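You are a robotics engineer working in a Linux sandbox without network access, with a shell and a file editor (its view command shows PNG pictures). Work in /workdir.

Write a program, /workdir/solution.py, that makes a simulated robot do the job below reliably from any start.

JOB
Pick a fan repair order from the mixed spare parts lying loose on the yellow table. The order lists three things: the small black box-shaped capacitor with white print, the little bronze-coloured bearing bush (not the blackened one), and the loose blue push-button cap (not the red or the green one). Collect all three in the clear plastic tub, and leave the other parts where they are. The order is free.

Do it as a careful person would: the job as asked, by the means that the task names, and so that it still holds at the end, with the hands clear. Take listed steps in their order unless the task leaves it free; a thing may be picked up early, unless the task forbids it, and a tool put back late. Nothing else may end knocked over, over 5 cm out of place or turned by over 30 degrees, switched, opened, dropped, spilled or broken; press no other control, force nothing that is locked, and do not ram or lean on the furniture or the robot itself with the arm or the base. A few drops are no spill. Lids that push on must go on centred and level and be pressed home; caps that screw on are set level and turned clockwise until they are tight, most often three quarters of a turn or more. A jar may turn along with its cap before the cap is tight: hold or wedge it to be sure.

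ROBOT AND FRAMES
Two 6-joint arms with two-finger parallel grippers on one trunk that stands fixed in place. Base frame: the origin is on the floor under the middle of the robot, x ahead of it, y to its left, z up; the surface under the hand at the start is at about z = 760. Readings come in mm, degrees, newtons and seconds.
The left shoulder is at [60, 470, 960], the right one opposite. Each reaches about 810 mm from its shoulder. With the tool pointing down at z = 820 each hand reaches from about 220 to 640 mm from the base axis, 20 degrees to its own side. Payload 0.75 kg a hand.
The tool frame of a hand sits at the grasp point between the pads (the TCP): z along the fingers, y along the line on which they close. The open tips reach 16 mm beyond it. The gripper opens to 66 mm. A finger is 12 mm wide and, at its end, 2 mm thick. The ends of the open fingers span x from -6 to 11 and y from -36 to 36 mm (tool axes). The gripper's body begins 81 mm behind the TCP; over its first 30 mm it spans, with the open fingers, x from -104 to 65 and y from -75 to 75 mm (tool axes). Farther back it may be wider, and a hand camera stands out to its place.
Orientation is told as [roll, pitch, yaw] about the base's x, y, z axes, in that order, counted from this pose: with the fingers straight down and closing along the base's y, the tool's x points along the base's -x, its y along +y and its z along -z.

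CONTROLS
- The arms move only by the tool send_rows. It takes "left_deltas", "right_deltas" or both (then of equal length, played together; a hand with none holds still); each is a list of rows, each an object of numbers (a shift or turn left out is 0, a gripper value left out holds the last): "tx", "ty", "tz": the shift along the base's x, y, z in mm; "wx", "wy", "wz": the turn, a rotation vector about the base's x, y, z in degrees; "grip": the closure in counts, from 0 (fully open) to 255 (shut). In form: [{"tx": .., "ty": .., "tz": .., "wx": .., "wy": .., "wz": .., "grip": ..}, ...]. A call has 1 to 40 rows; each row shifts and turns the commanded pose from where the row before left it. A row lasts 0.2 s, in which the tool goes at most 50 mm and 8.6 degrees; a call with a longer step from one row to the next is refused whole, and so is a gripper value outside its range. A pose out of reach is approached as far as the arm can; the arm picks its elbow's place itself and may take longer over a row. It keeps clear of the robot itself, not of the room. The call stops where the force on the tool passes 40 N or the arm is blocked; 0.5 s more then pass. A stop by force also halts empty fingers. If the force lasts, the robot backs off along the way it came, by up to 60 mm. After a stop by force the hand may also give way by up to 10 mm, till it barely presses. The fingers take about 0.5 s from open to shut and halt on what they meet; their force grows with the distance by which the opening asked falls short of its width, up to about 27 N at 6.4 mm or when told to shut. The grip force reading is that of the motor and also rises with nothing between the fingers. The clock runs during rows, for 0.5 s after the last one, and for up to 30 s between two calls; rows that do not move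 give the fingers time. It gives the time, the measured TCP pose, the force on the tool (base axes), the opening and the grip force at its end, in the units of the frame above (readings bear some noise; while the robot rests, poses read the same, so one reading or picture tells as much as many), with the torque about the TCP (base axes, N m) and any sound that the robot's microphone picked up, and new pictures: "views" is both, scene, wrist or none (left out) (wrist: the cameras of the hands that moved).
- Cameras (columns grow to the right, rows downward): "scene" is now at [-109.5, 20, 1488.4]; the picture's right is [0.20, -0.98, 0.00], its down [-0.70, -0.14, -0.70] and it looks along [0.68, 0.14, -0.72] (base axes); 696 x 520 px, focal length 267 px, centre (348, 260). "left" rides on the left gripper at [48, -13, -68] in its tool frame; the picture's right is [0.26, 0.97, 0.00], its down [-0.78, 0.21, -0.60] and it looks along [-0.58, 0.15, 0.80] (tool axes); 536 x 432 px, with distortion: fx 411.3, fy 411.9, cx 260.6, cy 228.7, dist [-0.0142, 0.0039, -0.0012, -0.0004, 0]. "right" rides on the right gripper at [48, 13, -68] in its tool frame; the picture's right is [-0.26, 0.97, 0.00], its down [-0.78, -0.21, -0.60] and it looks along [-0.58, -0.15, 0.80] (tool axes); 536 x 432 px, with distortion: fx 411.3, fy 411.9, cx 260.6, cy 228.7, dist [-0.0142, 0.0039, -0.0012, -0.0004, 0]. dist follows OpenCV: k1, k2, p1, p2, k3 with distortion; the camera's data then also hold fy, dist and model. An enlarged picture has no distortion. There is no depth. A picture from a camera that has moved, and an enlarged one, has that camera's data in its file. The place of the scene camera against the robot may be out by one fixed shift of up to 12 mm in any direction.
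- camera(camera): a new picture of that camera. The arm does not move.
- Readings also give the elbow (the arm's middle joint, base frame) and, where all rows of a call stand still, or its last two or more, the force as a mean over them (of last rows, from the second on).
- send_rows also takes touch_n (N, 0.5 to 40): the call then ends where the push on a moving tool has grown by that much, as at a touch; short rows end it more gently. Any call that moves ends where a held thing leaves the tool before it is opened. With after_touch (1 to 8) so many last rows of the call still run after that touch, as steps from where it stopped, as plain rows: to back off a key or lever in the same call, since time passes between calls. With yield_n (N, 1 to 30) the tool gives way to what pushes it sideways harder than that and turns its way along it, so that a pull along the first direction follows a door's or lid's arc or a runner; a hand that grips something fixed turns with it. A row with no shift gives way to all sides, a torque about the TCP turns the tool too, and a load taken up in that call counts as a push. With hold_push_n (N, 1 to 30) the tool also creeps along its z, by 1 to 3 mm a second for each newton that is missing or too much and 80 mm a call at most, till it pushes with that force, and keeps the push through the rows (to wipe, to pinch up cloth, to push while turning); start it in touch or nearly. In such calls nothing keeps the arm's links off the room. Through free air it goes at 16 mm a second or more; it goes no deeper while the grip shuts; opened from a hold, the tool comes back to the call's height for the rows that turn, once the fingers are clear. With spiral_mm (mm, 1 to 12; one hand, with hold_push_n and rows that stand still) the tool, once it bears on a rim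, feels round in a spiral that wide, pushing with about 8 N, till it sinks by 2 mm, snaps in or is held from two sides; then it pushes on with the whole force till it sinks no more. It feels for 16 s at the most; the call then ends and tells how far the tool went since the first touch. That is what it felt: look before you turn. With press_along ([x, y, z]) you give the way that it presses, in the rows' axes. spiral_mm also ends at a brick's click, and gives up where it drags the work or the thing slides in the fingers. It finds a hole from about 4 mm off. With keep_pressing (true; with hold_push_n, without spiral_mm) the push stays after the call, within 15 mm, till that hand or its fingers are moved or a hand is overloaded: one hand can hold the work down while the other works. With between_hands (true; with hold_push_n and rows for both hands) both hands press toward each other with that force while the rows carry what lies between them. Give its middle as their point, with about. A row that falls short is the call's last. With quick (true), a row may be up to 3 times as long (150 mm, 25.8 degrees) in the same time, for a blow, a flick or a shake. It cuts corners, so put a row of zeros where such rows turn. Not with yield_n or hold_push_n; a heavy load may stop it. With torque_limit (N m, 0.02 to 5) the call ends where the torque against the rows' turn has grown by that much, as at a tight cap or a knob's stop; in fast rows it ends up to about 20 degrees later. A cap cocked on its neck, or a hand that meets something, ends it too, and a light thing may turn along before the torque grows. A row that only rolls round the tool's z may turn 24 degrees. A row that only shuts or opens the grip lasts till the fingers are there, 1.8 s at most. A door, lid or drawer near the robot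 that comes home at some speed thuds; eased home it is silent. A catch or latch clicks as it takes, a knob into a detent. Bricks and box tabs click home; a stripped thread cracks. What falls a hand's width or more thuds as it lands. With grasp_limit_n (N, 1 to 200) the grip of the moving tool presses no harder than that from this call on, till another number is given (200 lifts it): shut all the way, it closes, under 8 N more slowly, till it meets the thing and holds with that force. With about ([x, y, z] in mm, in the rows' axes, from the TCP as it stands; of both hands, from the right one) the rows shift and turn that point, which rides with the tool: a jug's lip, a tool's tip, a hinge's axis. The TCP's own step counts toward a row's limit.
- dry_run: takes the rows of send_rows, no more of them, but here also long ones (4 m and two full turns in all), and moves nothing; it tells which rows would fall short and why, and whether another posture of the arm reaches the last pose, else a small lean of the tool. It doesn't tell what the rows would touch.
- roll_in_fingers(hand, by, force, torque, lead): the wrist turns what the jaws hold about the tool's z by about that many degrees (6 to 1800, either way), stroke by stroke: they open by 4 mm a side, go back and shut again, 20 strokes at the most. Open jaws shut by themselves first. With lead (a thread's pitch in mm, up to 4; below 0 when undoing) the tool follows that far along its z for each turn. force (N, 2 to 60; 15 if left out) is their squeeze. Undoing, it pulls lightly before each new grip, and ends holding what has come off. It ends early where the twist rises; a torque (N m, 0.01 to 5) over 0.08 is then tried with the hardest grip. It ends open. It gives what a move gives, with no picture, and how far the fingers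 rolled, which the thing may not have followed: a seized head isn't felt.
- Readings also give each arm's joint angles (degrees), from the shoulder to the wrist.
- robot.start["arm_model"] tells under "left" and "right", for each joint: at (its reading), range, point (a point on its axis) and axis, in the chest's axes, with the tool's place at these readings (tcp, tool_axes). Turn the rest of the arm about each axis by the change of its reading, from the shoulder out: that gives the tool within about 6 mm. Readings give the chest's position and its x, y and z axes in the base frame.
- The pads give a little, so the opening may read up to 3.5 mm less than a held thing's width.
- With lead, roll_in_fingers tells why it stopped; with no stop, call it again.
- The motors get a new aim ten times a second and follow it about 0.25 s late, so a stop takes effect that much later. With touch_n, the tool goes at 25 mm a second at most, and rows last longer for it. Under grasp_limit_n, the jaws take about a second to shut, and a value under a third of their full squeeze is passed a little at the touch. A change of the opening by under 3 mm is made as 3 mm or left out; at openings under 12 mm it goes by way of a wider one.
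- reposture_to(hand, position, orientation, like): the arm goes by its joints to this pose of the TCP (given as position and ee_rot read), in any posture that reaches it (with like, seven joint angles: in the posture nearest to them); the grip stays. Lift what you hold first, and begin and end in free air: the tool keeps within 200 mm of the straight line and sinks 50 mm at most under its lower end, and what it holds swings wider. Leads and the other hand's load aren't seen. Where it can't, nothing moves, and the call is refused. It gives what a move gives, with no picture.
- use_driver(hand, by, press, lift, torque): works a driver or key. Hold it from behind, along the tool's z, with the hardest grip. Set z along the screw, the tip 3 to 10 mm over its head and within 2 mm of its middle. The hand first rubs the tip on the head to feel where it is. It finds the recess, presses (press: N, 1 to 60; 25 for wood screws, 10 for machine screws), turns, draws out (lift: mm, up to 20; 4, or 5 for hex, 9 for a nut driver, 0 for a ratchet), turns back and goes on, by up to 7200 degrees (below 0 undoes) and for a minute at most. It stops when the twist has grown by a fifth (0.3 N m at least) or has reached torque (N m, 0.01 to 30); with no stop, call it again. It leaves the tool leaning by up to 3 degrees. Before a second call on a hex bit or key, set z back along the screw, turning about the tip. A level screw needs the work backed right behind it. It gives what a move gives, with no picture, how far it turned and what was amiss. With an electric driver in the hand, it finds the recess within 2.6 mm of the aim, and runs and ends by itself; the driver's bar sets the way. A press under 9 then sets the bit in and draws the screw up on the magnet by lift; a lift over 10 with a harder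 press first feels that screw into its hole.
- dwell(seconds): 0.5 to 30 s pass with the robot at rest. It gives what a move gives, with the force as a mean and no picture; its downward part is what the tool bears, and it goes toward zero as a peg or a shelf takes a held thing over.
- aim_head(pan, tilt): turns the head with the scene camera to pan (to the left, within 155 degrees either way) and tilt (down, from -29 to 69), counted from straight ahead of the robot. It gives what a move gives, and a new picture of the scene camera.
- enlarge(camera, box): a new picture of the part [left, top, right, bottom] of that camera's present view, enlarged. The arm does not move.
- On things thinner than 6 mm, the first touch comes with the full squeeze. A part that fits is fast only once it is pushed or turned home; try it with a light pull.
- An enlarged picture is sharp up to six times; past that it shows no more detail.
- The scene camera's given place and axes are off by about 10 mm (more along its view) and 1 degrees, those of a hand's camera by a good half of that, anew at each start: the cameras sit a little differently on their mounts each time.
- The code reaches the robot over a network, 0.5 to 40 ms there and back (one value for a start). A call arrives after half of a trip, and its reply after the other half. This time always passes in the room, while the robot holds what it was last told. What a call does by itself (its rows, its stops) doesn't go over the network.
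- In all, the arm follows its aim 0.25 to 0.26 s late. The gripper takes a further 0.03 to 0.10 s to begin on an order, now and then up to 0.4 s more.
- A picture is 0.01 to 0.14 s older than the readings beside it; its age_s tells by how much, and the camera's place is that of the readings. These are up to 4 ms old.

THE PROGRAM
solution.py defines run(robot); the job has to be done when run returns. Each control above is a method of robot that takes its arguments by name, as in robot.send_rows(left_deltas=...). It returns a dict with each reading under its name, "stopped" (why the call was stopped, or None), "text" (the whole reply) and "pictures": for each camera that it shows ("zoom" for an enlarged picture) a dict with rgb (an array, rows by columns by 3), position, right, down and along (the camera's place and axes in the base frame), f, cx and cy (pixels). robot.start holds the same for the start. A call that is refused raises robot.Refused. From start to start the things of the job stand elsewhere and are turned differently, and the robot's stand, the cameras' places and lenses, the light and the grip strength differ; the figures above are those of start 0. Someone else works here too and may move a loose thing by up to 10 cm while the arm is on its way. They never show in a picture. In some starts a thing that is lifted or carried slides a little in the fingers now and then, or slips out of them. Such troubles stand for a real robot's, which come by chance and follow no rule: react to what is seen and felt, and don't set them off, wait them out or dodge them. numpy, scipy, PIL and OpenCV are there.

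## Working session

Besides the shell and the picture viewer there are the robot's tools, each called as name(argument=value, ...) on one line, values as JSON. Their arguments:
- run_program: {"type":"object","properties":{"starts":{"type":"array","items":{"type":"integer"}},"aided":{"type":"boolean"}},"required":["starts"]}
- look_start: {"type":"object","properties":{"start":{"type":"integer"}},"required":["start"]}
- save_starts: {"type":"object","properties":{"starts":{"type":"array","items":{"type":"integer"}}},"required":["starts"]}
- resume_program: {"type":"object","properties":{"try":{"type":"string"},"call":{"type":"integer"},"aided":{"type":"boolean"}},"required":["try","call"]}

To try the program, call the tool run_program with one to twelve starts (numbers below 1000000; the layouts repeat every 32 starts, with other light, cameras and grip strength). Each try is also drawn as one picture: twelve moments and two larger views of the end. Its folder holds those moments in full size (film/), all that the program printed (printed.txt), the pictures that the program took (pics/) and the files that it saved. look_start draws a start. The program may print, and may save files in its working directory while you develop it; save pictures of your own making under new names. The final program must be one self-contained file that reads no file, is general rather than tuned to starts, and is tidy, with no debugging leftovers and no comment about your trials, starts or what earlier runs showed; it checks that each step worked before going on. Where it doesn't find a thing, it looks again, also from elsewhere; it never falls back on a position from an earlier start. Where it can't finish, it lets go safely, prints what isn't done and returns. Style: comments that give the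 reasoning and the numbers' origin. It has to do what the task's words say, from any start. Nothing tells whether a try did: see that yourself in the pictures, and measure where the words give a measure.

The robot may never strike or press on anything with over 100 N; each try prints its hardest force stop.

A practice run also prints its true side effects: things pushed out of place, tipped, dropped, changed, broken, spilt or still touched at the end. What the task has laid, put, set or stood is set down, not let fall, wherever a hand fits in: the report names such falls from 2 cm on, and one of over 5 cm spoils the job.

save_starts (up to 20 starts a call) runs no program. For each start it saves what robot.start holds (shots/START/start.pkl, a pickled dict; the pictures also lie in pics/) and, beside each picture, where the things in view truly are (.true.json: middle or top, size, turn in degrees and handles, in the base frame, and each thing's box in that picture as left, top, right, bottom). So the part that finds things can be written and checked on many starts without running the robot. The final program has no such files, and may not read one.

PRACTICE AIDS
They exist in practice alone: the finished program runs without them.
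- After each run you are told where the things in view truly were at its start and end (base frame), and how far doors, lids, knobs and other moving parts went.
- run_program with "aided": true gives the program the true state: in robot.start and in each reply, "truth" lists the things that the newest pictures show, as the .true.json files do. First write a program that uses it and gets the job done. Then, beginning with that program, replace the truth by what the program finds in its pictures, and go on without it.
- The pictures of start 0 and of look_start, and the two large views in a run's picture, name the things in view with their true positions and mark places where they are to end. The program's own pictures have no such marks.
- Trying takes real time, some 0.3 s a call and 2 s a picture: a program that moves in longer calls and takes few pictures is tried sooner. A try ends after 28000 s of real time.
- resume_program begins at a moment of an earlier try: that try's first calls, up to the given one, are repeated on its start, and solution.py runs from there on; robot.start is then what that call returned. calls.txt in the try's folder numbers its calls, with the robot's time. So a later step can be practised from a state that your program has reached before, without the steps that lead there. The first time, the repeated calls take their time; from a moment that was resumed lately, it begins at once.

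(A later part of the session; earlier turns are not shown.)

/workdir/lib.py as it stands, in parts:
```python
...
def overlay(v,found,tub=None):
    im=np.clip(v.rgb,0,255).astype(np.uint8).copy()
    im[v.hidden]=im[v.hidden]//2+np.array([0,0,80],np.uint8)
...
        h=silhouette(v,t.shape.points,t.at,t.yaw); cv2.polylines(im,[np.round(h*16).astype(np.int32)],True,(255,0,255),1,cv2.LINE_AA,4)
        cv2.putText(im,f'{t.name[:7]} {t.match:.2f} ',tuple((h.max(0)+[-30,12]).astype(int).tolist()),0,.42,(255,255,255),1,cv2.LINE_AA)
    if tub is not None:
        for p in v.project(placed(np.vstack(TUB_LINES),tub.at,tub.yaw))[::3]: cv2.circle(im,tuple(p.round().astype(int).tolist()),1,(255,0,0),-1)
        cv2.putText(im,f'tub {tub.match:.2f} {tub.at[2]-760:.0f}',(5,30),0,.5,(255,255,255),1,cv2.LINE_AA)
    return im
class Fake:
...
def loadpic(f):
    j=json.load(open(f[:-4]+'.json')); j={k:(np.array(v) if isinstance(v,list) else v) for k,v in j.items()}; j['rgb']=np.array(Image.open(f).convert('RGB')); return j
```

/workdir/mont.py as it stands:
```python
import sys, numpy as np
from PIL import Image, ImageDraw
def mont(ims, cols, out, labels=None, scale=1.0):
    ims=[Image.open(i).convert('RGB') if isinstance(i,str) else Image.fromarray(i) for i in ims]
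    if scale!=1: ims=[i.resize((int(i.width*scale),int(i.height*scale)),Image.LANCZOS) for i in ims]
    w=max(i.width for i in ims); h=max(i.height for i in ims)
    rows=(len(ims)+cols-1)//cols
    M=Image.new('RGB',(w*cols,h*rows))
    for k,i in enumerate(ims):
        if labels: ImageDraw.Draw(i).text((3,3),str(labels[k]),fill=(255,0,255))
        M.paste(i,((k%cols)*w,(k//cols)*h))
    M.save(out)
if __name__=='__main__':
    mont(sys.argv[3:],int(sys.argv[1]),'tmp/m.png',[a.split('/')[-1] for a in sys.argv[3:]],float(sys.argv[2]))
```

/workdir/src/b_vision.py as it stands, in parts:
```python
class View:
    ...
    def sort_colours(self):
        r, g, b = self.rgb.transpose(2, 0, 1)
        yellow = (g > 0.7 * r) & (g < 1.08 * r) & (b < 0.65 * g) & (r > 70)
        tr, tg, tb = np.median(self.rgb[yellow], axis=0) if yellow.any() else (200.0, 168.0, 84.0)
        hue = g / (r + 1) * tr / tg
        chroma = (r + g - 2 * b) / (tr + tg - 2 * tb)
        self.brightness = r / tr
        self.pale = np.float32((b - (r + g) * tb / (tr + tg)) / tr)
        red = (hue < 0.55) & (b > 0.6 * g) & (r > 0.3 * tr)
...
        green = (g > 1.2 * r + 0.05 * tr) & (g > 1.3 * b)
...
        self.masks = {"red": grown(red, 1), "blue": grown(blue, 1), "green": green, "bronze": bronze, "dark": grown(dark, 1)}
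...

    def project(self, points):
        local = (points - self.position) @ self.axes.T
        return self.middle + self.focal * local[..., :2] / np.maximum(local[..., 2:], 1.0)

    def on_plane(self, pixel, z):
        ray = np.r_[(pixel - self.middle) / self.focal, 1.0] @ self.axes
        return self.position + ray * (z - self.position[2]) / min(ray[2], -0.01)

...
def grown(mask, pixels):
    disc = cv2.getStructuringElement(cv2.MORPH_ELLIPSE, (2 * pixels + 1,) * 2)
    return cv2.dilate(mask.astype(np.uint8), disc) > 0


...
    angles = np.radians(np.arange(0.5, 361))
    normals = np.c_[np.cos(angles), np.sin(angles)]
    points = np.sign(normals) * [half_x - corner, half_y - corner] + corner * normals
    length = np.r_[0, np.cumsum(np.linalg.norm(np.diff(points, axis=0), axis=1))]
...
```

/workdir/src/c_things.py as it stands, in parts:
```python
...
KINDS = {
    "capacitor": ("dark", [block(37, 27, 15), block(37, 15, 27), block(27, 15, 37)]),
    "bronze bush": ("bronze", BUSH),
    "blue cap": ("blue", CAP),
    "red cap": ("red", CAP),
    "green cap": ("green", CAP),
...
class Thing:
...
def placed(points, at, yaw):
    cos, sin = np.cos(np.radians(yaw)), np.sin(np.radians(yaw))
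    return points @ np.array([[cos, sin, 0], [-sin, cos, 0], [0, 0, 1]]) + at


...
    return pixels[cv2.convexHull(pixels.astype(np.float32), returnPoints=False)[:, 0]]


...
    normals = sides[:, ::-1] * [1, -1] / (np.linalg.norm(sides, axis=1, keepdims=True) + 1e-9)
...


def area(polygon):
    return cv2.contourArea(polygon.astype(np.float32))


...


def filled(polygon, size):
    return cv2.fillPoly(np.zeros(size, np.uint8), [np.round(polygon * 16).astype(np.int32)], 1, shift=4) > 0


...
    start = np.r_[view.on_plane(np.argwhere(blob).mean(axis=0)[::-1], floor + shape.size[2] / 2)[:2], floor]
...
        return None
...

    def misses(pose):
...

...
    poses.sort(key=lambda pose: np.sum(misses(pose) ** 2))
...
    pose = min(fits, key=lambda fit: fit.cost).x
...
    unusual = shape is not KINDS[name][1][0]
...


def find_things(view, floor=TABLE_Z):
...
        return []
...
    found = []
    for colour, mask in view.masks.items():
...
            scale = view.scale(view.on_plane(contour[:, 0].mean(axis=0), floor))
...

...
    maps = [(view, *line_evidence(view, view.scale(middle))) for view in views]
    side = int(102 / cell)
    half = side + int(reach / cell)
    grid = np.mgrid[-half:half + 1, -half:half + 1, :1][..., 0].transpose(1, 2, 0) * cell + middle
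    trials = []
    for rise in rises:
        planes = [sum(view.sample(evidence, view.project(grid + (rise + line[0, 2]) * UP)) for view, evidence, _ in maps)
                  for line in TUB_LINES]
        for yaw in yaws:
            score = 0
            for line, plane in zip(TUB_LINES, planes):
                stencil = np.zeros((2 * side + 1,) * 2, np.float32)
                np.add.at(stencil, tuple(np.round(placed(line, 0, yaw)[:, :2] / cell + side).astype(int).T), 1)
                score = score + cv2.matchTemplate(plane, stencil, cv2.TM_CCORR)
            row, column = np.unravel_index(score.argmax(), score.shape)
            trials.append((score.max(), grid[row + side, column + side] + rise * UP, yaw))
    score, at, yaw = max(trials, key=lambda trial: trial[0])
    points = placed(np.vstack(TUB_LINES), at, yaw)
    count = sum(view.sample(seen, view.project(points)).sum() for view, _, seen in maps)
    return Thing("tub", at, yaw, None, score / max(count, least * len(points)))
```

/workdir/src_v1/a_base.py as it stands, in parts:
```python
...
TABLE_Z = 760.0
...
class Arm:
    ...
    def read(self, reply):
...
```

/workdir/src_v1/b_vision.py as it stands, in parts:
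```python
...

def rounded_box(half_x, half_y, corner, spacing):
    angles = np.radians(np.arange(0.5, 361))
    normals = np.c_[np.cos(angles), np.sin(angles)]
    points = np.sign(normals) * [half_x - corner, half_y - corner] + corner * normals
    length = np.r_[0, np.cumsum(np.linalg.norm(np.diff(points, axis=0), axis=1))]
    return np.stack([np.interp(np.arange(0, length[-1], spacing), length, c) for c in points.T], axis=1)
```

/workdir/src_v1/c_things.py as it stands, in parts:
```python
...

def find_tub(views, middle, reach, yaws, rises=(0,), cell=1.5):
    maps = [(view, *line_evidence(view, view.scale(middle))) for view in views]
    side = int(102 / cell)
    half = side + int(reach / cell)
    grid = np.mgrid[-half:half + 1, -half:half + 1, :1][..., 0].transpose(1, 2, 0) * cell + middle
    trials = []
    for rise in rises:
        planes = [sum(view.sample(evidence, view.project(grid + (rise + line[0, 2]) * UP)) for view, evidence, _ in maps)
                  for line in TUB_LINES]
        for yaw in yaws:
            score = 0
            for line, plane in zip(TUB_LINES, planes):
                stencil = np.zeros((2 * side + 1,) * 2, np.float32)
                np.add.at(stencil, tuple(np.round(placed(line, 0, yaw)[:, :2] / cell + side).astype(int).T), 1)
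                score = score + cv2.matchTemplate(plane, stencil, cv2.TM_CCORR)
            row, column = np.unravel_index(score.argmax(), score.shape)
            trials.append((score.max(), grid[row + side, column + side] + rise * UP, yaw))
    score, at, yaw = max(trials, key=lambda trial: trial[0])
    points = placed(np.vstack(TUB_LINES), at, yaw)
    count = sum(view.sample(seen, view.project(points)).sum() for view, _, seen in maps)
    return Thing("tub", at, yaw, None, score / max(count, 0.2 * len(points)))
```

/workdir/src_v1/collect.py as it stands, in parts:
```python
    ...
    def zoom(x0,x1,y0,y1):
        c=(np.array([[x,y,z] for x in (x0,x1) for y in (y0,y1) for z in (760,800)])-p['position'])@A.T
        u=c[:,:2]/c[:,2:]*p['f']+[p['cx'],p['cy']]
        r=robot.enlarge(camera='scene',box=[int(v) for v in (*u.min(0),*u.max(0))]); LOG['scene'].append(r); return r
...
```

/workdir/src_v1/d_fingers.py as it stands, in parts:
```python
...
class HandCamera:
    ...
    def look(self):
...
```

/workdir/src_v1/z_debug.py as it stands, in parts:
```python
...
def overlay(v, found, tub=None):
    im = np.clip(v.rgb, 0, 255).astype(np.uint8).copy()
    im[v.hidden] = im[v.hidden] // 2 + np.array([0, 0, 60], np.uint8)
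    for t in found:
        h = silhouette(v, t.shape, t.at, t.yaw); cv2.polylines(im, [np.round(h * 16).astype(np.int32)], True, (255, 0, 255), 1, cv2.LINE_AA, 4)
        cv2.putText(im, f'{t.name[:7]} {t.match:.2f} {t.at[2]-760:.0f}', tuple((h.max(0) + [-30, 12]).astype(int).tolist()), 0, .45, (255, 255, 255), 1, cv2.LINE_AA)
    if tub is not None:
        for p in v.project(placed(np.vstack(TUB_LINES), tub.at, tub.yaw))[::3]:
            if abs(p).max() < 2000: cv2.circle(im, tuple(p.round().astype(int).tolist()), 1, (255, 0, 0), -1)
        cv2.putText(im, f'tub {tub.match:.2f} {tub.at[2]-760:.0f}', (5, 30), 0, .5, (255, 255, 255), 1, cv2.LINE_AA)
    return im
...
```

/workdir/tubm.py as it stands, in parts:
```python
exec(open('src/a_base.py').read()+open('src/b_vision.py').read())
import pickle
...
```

```bash
cd /workdir && cp -r src src_v1 && python3 - <<'E'
p='src/b_vision.py'; s=open(p).read()
a=s.index("        red = (hue"); b=s.index("    def project")
s=s[:a]+'''        self.brightness = r / tr
        self.pale = np.float32((b - (r + g) * tb / (tr + tg)) / tr)
        red = (hue < 0.55) & (b > 0.6 * g) & (r > 0.3 * tr)
        blue = (b > 1.3 * r + 0.04 * tr) & (b > g)
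        green = (g > 1.2 * r + 0.05 * tr) & (g > 1.3 * b)
        bronze = (hue < 0.89) & (b < 0.62 * g) & (r > 0.25 * tr) & ~grown(red, 3)
        dark = (self.brightness + np.maximum(chroma, 0) < 0.47) & ~grown(red | blue | green, 2)
        self.masks = {"red": grown(red, 1), "blue": grown(blue, 1), "green": green, "bronze": bronze, "dark": grown(dark, 1)}
        self.table = (abs(hue - 1) < 0.11) & (chroma > 0.3 * self.brightness) & ~dark

'''+s[b:]
open(p,'w').write(s)

p='src/c_things.py'; s=open(p).read()
a=s.index("def silhouette"); b=s.index("def area")
s=s[:a]+'''def silhouette(view, points, at, yaw):
    pixels = view.project(placed(points, at, yaw))
    return pixels[cv2.convexHull(pixels.astype(np.float32), returnPoints=False)[:, 0]]


def outside(polygon, pixels):
    sides = np.roll(polygon, -1, axis=0) - polygon
    normals = sides[:, ::-1] * [1, -1] / (np.linalg.norm(sides, axis=1, keepdims=True) + 1e-9)
    return (pixels @ normals.T - (polygon * normals).sum(axis=1)).max(axis=1)


'''+s[b:]
a=s.index("def fit_shape"); b=s.index("def find_tub")
s=s[:a]+'''def fit_shape(view, name, shape, blob, unseen, outline, floor):
    start = np.r_[view.on_plane(np.argwhere(blob).mean(axis=0)[::-1], floor + shape.size[2] / 2)[:2], floor]
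    if not 0.3 < blob.sum() / area(silhouette(view, shape.points, start, 45)) < 1.7:
        return None
    soft = 1.0 + view.scale(start)
    top = shape.points[shape.points[:, 2] == shape.size[2]] if name == "capacitor" else None

    def misses(pose):
        at, yaw = start + np.r_[pose[:2], 0], pose[2] * shape.turns
        miss = outside(silhouette(view, shape.points, at, yaw), outline) + 0.5
        if top is not None:
            miss = np.minimum(abs(miss), np.hypot(outside(silhouette(view, top, at, yaw), outline) + 0.5, 0.3 * soft))
        return np.arctan(miss / soft)

    poses = [np.array([0, 0, yaw], float) for yaw in (range(0, 180, 10) if shape.turns else [0])]
    poses.sort(key=lambda pose: np.sum(misses(pose) ** 2))
    fits = [optimize.least_squares(misses, pose, max_nfev=25, x_scale=[1, 1, 3]) for pose in poses[:4]]
    pose = min(fits, key=lambda fit: fit.cost).x
    at, yaw = start + np.r_[pose[:2], 0], pose[2] * shape.turns
    hull = silhouette(view, shape.points, at, yaw)
    model = filled(hull, blob.shape) & ~unseen
    lacking = model & ~blob
    sides = 0 if top is None else (lacking & ~filled(silhouette(view, top, at, yaw), blob.shape)).sum()
    overlap = (model & blob).sum() / (blob.sum() + lacking.sum() - 0.5 * sides)
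    unusual = shape is not KINDS[name][1][0]
    return Thing(name, at, yaw, shape, overlap - 0.4 * max(0.0, 1 - model.sum() / area(hull)) - 0.05 * unusual)


def find_things(view, floor=TABLE_Z):
    size = view.hidden.shape
    patches = [c for c in contours(view.table) if area(c) > 0.02 * view.table.size]
    if not patches:
        return []
    hidden = view.hidden | ~filled(cv2.convexHull(np.vstack(patches)), size)
    hidden[[0, -1]] = hidden[:, [0, -1]] = True
    white = (view.pale > 0.18) & (view.brightness > 0.45)
    found = []
    for colour, mask in view.masks.items():
        others = np.any([white] + [other for other in view.masks.values() if other is not mask], axis=0)
        for contour in contours(cv2.morphologyEx(np.uint8(mask & ~hidden), cv2.MORPH_CLOSE, np.ones((3, 3)))):
            scale = view.scale(view.on_plane(contour[:, 0].mean(axis=0), floor))
            if not max(30, 50 * scale ** 2) < area(contour) < 6000 * scale ** 2:
                continue
            blob = filled(contour, size)
            if colour == "dark":
                blob &= grown(~grown(~blob & ~hidden, int(3.3 * scale)), int(4.3 * scale))
            around = grown(blob, 6) & ~grown(blob, 3) & ~hidden
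            if view.table[around].sum() <= 0.3 * around.sum():
                continue
            blob = filled(cv2.convexHull(cv2.findNonZero(np.uint8(blob))), size) & ~hidden
            unseen = hidden | others & ~blob
            outline = np.argwhere(blob & grown(~blob, 1) & ~grown(unseen, 2))[:, ::-1]
            if len(outline) < 12:
                continue
            fits = [fit_shape(view, name, shape, blob, unseen, outline[::1 + len(outline) // 100], floor)
                    for name, (own, shapes) in KINDS.items() if own == colour for shape in shapes]
            fits = list(filter(None, fits))
            found += [fit for fit in fits if fit.match > max(0.55, *(other.match - 0.12 for other in fits))]
    return sorted(found, key=lambda thing: -thing.match)


TUB_LINES = [rounded_box(58, 79, 17, 40, 1.5), rounded_box(55.5, 76.5, 17, 32, 3),
             rounded_box(47.5, 69, 13, 3, 3), rounded_box(39, 61, 9, 5, 3)]


def line_evidence(view, scale):
    ridge = cv2.morphologyEx(view.pale, cv2.MORPH_TOPHAT, np.ones((int(16 * scale),) * 2, np.uint8))
    ridge = cv2.dilate(np.clip(ridge / 0.07 - 0.3, 0, 1), np.ones((int(0.5 * scale + 0.6) * 2 + 1,) * 2, np.uint8))
    ridge = cv2.GaussianBlur(ridge, (0, 0), 0.7 * scale)
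    seen = cv2.blur(np.float32(view.table), (int(24 * scale),) * 2) > 0.3
    seen &= ~view.hidden & ~grown(view.masks["dark"], 3)
    return (ridge - 0.3) * seen, seen


'''+s[b:]
s=s.replace("def find_tub(views, middle, reach, yaws, rises=(0,), cell=1.5):","def find_tub(views, middle, reach, yaws, rises=(0,), cell=1.5, least=0.2):").replace("0.2 * len(points)","least * len(points)")
s=s.replace("def filled(",'''def contours(mask):
    return cv2.findContours(np.uint8(mask), cv2.RETR_EXTERNAL, cv2.CHAIN_APPROX_NONE)[0]


def filled(''')
open(p,'w').write(s)
p='src/b_vision.py'; s=open(p).read()
s=s.replace("def rounded_box(half_x, half_y, corner, spacing):","def rounded_box(half_x, half_y, corner, height, spacing):").replace('''    return np.stack([np.interp(np.arange(0, length[-1], spacing), length, c) for c in points.T], axis=1)''','''    steps = np.arange(0, length[-1], spacing)
    return np.c_[np.interp(steps, length, points[:, 0]), np.interp(steps, length, points[:, 1]), np.full(len(steps), height)]''')
open(p,'w').write(s)
s=open('lib.py').read().replace("silhouette(v,t.shape,","silhouette(v,t.shape.points,").replace("{t.at[2]-760:.0f}',tuple","',tuple").replace("for t in found:","for t in [t for i,t in enumerate(found) if all(np.hypot(*(t.at-o.at)[:2])>12 for o in found[:i])]:"); open('lib.py','w').write(s)
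E
cat > t8.py <<'E'
exec(open('lib.py').read())
ims=[]
def show(f): return ' '.join(f"{t.name[:5]}{'' if t.shape is KINDS[t.name][1][0] else '*'}:{t.match:.2f}" for t in f)
for d,tub in (('007_start0',(461,11)),('008_start2',(571,4)),('008_start3',(444,-91)),('008_start5',(435,-83)),('008_start6',(481,-167)),('008_start7',(486,-35)),('008_start1',(547,12)),('008_start4',(482,-40))):
    F=sorted(glob.glob(f'runs/{d}/pics/*zoom.png'))[-3:]; P=[loadpic(f) for f in F]
    p=min(P,key=lambda p:abs(View(p).project(np.r_[tub,780])[0]-348)); v=View(p); u=v.project(np.r_[tub,780]).astype(int)
    t0=time.time(); f=find_things(v); t1=time.time(); V=[View(p) for p in P]
    t=find_tub(V,np.array([450,-100,760.]),400,range(0,180,4),cell=2,least=.5); t=find_tub(V,t.at,6,t.yaw+np.arange(-3,4),cell=1,least=.5)
    print(d,f'{t1-t0:.1f} {time.time()-t1:.1f} tub {t.match:.2f}',t.at[:2]-tub,show(f))
    sl=np.s_[u[1]-80:u[1]+80,max(u[0]-105,0):u[0]+105]
    ims.append(cv2.resize(overlay(v,f)[sl],None,fx=2,fy=2))
def wrist(d,side,k,w):
    st=pickle.load(open(f"shots/{d.split('start')[1]}/start.pkl",'rb')); R=Fake(st); a=Arm(R,side); 
    c=HandCamera(R,a); p0=st['pictures'][side]; A0=np.array([p0['right'],p0['down'],p0['along']])@a.rot; P0=(p0['position']-a.tip)@a.rot
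    p=loadpic(sorted(glob.glob(f'runs/{d}/pics/*{side}.png'))[k]); a.rot=np.array([p['right'],p['down'],p['along']]).T@A0; a.tip=p['position']-a.rot@P0; a.width=w; c.trust=1
    R.next={'pictures':{side:p}}; v=c.look(); f=find_things(v,761); print(d,k,a.tip,show(f),f[0].at if f else '',f[0].yaw if f else ''); ims.append(cv2.resize(overlay(v,f),None,fx=.78,fy=.78))
for k,w in ((1,66),(2,55),(3,55)): wrist('008_start1','right',k,w); wrist('008_start6','right',k,w)
wrist('008_start4','right',1,66); wrist('008_start9','left',-1,32)
mont(ims,4,'tmp/m.png')
E
python3 t8.py
```

```text
007_start0 0.5 0.5 tub 0.67 [-2.  9.] capac:0.95 knob:0.90 red c:0.85 green:0.84 capac:0.81 bronz:0.81 green*:0.77 red c*:0.74 black:0.59
008_start2 0.4 0.4 tub 0.48 [  7. -14.] bronz:0.95 knob:0.94 green:0.90 green*:0.86 red c:0.82 capac:0.80 red c*:0.75 bronz:0.70
008_start3 0.5 0.4 tub 0.67 [-23.   1.] red c:0.93 green:0.91 guard:0.91 capac:0.85 bronz:0.81 capac:0.80 capac*:0.80 knob:0.79 knob:0.79 capac*:0.78 capac*:0.78 black:0.77 capac*:0.75
008_start5 0.6 0.4 tub 0.54 [-2. 21.] knob:0.95 capac:0.92 red c:0.89 bronz:0.89 green:0.89 green*:0.81 guard:0.78 black:0.78 knob:0.77
008_start6 0.3 0.4 tub 0.58 [16. 12.] guard:0.95 capac:0.92 bronz:0.86 red c:0.86 green:0.84 green*:0.81 black:0.75 red c*:0.75 black:0.72 black:0.62
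008_start7 0.5 0.4 tub 0.52 [10.  6.] capac:0.96 knob:0.94 bronz:0.92 red c:0.91 green:0.87 green*:0.81
008_start1 0.4 0.4 tub 0.50 [ 9. 23.] knob:0.94 capac:0.93 bronz:0.91 red c:0.89 blue :0.88 blue *:0.85 red c*:0.77
008_start4 0.2 0.4 tub 0.69 [-6.  9.] blue :0.96 guard:0.92 red c:0.91 bronz:0.87 green:0.87 blue *:0.85 green*:0.79 black:0.72 black:0.71
008_start1 1 [394.8 -67.7 847.2] capac:0.90 capac*:0.84 [405.1 -76.2 761. ] 110.12523246104095
008_start6 1 [ 337.9 -184.7  848.9] blue :0.92 bronz:0.91 capac:0.89 blue *:0.82 capac*:0.78 capac*:0.59 [385.  -27.2 761. ] 0.0
008_start1 2 [407.2 -74.8 813. ] capac:0.91 capac*:0.81 [406.4 -77.  761. ] 110.42752703960811
008_start6 2 [ 325.  -177.9  813.4] blue :0.94 capac:0.89 capac*:0.79 capac*:0.79 [386.1 -27.7 761. ] 0.0
008_start1 3 [410.3 -78.8 772.3] capac:0.89 capac*:0.82 [407.1 -78.3 761. ] 110.30453930352795
008_start6 3 [ 325.8 -177.   780.7] capac:0.87 capac*:0.83 blue :0.63 blue *:0.60 [ 326.4 -181.2  761. ] 161.89875087494642
008_start4 1 [ 272.  -420.3  851.3] knob:0.83 bronz:0.82 capac:0.72 red c*:0.65 red c:0.65 [ 259.  -396.9  761. ] 0.0
008_start9 -1 [390.4 -38.6 762.9] green:0.87 blue :0.83 capac:0.60 [ 543.8 -249.1  761. ] 0.0
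```

View /workdir/tmp/m.png

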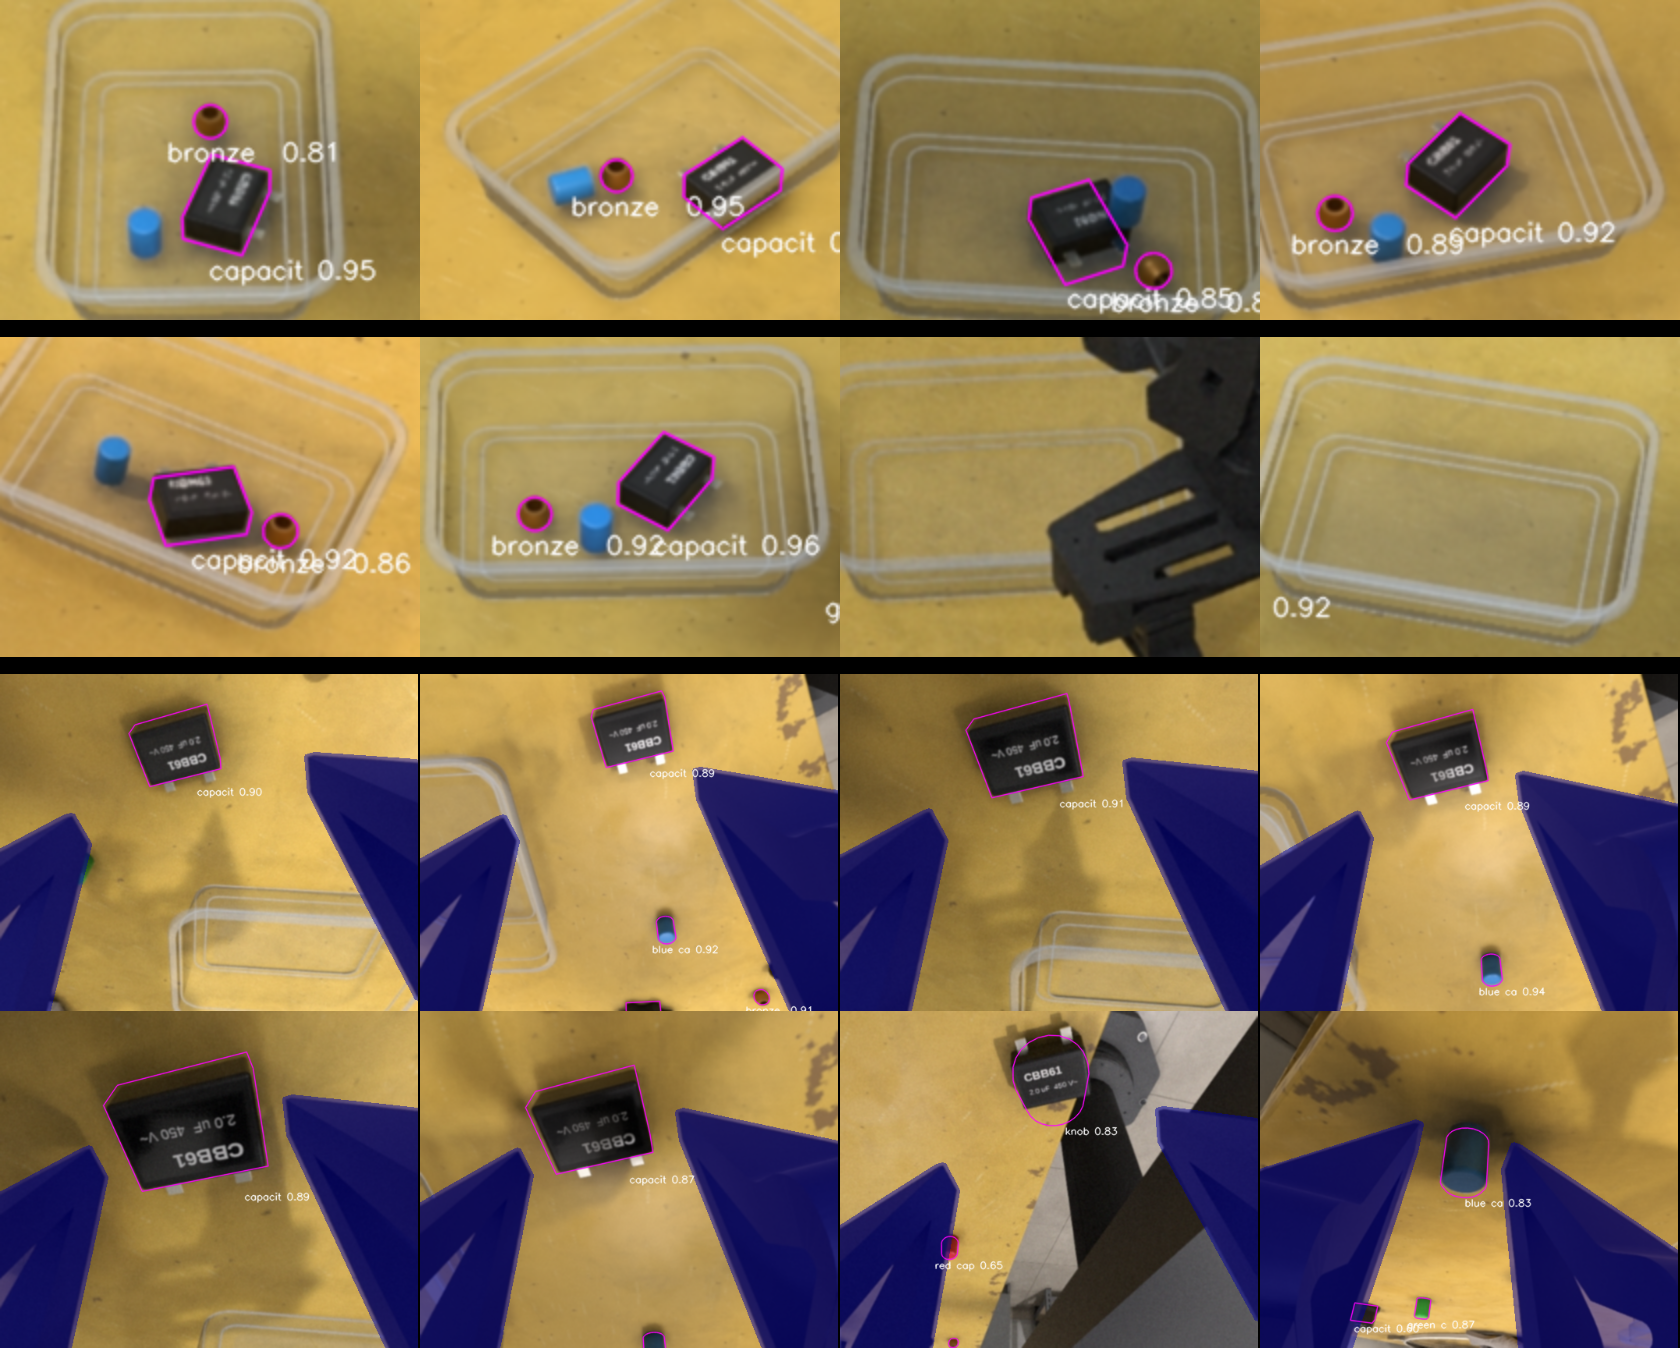

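```bash
cd /workdir && wc -l src/*.py && cat src/a_base.py src/b_vision.py
```

```text
  161 src/a_base.py
   61 src/b_vision.py
  168 src/c_things.py
   30 src/collect.py
   67 src/d_fingers.py
  121 src/e_plan.py
   14 src/exp.py
  230 src/f_job.py
   58 src/z_debug.py
  910 total
import math
from dataclasses import dataclass
from itertools import product

import cv2
import numpy as np
from scipy import ndimage, optimize
from scipy.spatial import distance
from scipy.spatial.transform import Rotation

TABLE_Z = 760.0
TIP = np.array([2.8, 0.0, 15.7])
PARK = np.array([330.0, 400.0, 990.0])
UP = np.array([0.0, 0.0, 1.0])
TOOL_DOWN = np.diag([-1.0, 1.0, -1.0])


class Trouble(Exception):
    """A step did not work out; the caller backs off and looks again."""


def turn(axes, degrees):
    return Rotation.from_euler(axes, degrees, degrees=True).as_matrix()


def turn_vector(rot):
    return Rotation.from_matrix(rot).as_rotvec(degrees=True)


def tool_axes(yaw, lean):
    return turn("yz", [-lean, yaw]) @ TOOL_DOWN


class Arm:
    JOINTS = [0, 1, 3, 4, 5, 6]
    FINE = [0, 1, 4]

    def __init__(self, robot, side):
        self.robot, self.side = robot, side
        self.model = {k: np.array(v, float) for k, v in robot.start["arm_model"][side].items()}
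        self.chest = np.array(robot.start["chest position"])
        self.shoulder = self.chest + self.model["point"][1]
        self.home = PARK * [1, np.sign(self.shoulder[1]), 1]
        self.read(robot.start)
        self.aim = self.q
        self.yaw = self.lean = 0.0

    def forward(self, q):
        rot, shift, axes, points = np.eye(3), self.chest, [], []
        for j, angle in zip(self.JOINTS, q):
            axis, point = self.model["axis"][j], self.model["point"][j]
            axes.append(rot @ axis)
            points.append(rot @ point + shift)
            step = Rotation.from_rotvec(axis * (angle - self.model["at"][j]), degrees=True).as_matrix()
            shift, rot = shift + rot @ (point - step @ point), rot @ step
        tool = rot @ self.model["tool_axes"].T
        tip = rot @ self.model["tcp"] + shift + tool @ TIP
        jacobian = np.vstack([np.radians(np.cross(axes, tip - points)).T, np.transpose(axes)])
        return tip, tool, jacobian

    def inverse(self, tip, rot, q):
        for _ in range(30):
            at, tool, jacobian = self.forward(q)
            miss = np.r_[tip - at, turn_vector(rot @ tool.T)]
            if abs(miss).max() < 0.01:
                return q
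            step = np.linalg.solve(jacobian, miss)
            q = q + step * min(1.0, 15.0 / abs(step).max())
        raise Trouble(f"the {self.side} arm cannot reach {tip.round()}")

    def read(self, reply):
        self.joints = reply[self.side + "_joint angles"]
        self.rot = turn("xyz", reply[self.side + "_ee_rot"]) @ TOOL_DOWN
        self.tip = reply[self.side + "_position"] + self.rot @ TIP
        self.q = self.inverse(self.tip, self.rot, np.array(self.joints)[self.JOINTS])
        self.width = reply[self.side + "_width"]
        self.squeeze = reply[self.side + "_grip_force"]
        self.force = np.array(reply[self.side + "_wrist_force"])

    def send(self, rows, **options):
        for first in range(0, len(rows), 40):
            reply = self.robot.send_rows(**{self.side + "_deltas": rows[first:first + 40]}, **options)
            self.read(reply)
            if reply["stopped"]:
                raise Trouble(reply["stopped"])

    def jump(self, tip, yaw=0.0, lean=0.0):
        rot = tool_axes(yaw, lean)
        angles = Rotation.from_matrix(rot @ TOOL_DOWN).as_euler("xyz", degrees=True)
        reply = self.robot.reposture_to(hand=self.side, position=(tip - rot @ TIP).tolist(),
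                                        orientation=angles.tolist(), like=self.joints)
        self.read(reply)
        if reply["stopped"]:
            raise Trouble(reply["stopped"])
        self.aim = self.inverse(tip, rot, self.q)
        self.yaw, self.lean = yaw, lean

    def lead_band(self, tip):
        radius = np.hypot(*(tip - self.shoulder)[:2])
        return (np.array([-0.12, -0.5 - 0.004 * radius, -0.9, -0.1, -0.25, -0.15]),
                np.array([0.12, -0.1, 0.1, 0.1, 0.25, 0.15]))

    def steer(self, aims):
        rows = []
        tip, rot, _ = self.forward(self.aim)
        for aim in aims:
            next_tip, next_rot, _ = self.forward(aim)
            shift = next_tip - tip - (next_rot - rot) @ TIP
            twist = turn_vector(next_rot @ rot.T)
            count = int(max(np.linalg.norm(shift) / 49, np.linalg.norm(twist) / 8.5)) + 1
            rows += [dict(zip(("tx", "ty", "tz", "wx", "wy", "wz"), (np.r_[shift, twist] / count).tolist()))] * count
            tip, rot = next_tip, next_rot
        self.aim = aims[-1]
        self.send(rows)

    def go(self, goal, yaw=None, lean=None, step=30.0):
        start = np.r_[self.tip, self.yaw, self.lean]
        end = np.r_[goal, self.yaw if yaw is None else yaw, self.lean if lean is None else lean]
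        count = int(1.3 * max(np.linalg.norm((end - start)[:3]) / step, np.linalg.norm((end - start)[3:]) / 7)) + 1
        q, lead, aims = self.q, self.aim - self.q, []
        for k in np.arange(1, count + 1) / count:
            pose = start + (end - start) * (k - 0.3 * np.sin(2 * np.pi * k) / (2 * np.pi))
            next_q = self.inverse(pose[:3], tool_axes(*pose[3:]), q)
            low, high = self.lead_band(pose[:3])
            lead = np.where(next_q - q > 0.05, high, np.where(next_q - q < -0.05, low, np.clip(lead, low, high)))
            q = next_q
            aims.append(q + lead)
        self.yaw, self.lean = end[3:]
        self.steer(aims)

    def fine_step(self, shift):
        step = np.zeros(6)
        step[self.FINE] = np.linalg.solve(self.forward(self.q)[2][:3, self.FINE], shift)
        return step

    def nudge(self, goal):
        for _ in range(4):
            miss = goal - self.tip
            miss[2] = min(miss[2], 0.0)
            if np.linalg.norm(miss[:2]) < 0.8 and miss[2] > -1.5:
                return
            step, lead = self.fine_step(miss), self.aim - self.q
            low, high = self.lead_band(goal)
            low[1] = 0.0
            lead = np.where(step > 0.05, np.maximum(lead, high), np.where(step < -0.05, np.minimum(lead, low), lead))
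            self.steer([self.q + step + lead])

    def touch_down(self, lowest):
        heights = [self.tip[2]]
        while self.tip[2] > lowest:
            self.steer([self.aim + self.fine_step(-2 * UP)])
            heights.append(self.tip[2])
            if len(heights) > 2 and heights[-3] - heights[-1] < 1.6:
                relief = np.zeros(6)
                relief[1] = self.fine_step(8 * UP)[1]
                self.steer([self.aim + relief])
                return
        raise Trouble("the fingers met nothing where the table should be")

    def open_to(self, width):
        self.send([{"grip": float(np.clip(255 * (1 - width / 66), 0, 255))}])


class View:
    def __init__(self, picture, position=None, axes=None):
        self.focal = np.array([picture["f"], picture.get("fy", picture["f"])])
        self.middle = np.array([picture["cx"], picture["cy"]])
        self.position = np.array(picture["position"]) if position is None else position
        self.axes = np.array([picture["right"], picture["down"], picture["along"]]) if axes is None else axes
        rgb = np.ascontiguousarray(picture["rgb"], np.float32)
        if "dist" in picture:
            lens = np.diag([*self.focal, 1.0])
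            lens[:2, 2] = self.middle
            maps = cv2.initUndistortRectifyMap(lens, np.array(picture["dist"]), None, lens, rgb.shape[1::-1], cv2.CV_32FC1)
            rgb = cv2.remap(rgb, *maps, cv2.INTER_LINEAR, borderMode=cv2.BORDER_REPLICATE)
        self.rgb = cv2.GaussianBlur(rgb, (0, 0), 0.8)
        self.hidden = np.zeros(rgb.shape[:2], bool)
        self.sort_colours()

    def sort_colours(self):
        r, g, b = self.rgb.transpose(2, 0, 1)
        yellow = (g > 0.7 * r) & (g < 1.08 * r) & (b < 0.65 * g) & (r > 70)
        tr, tg, tb = np.median(self.rgb[yellow], axis=0) if yellow.any() else (200.0, 168.0, 84.0)
        hue = g / (r + 1) * tr / tg
        chroma = (r + g - 2 * b) / (tr + tg - 2 * tb)
        self.brightness = r / tr
        self.pale = np.float32((b - (r + g) * tb / (tr + tg)) / tr)
        red = (hue < 0.55) & (b > 0.6 * g) & (r > 0.3 * tr)
        blue = (b > 1.3 * r + 0.04 * tr) & (b > g)
        green = (g > 1.2 * r + 0.05 * tr) & (g > 1.3 * b)
        bronze = (hue < 0.89) & (b < 0.62 * g) & (r > 0.25 * tr) & ~grown(red, 3)
        dark = (self.brightness + np.maximum(chroma, 0) < 0.47) & ~grown(red | blue | green, 2)
        self.masks = {"red": grown(red, 1), "blue": grown(blue, 1), "green": green, "bronze": bronze, "dark": grown(dark, 1)}
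        self.table = (abs(hue - 1) < 0.11) & (chroma > 0.3 * self.brightness) & ~dark

    def project(self, points):
        local = (points - self.position) @ self.axes.T
        return self.middle + self.focal * local[..., :2] / np.maximum(local[..., 2:], 1.0)

    def on_plane(self, pixel, z):
        ray = np.r_[(pixel - self.middle) / self.focal, 1.0] @ self.axes
        return self.position + ray * (z - self.position[2]) / min(ray[2], -0.01)

    def scale(self, point):
        return self.focal[0] / max((point - self.position) @ self.axes[2], 1.0)

    def sample(self, image, pixels, outside=0.0):
        return ndimage.map_coordinates(np.asarray(image, np.float32), [pixels[..., 1], pixels[..., 0]], order=1, cval=outside)


def grown(mask, pixels):
    disc = cv2.getStructuringElement(cv2.MORPH_ELLIPSE, (2 * pixels + 1,) * 2)
    return cv2.dilate(mask.astype(np.uint8), disc) > 0


def rounded_box(half_x, half_y, corner, height, spacing):
    angles = np.radians(np.arange(0.5, 361))
    normals = np.c_[np.cos(angles), np.sin(angles)]
    points = np.sign(normals) * [half_x - corner, half_y - corner] + corner * normals
    length = np.r_[0, np.cumsum(np.linalg.norm(np.diff(points, axis=0), axis=1))]
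    steps = np.arange(0, length[-1], spacing)
    return np.c_[np.interp(steps, length, points[:, 0]), np.interp(steps, length, points[:, 1]), np.full(len(steps), height)]
```

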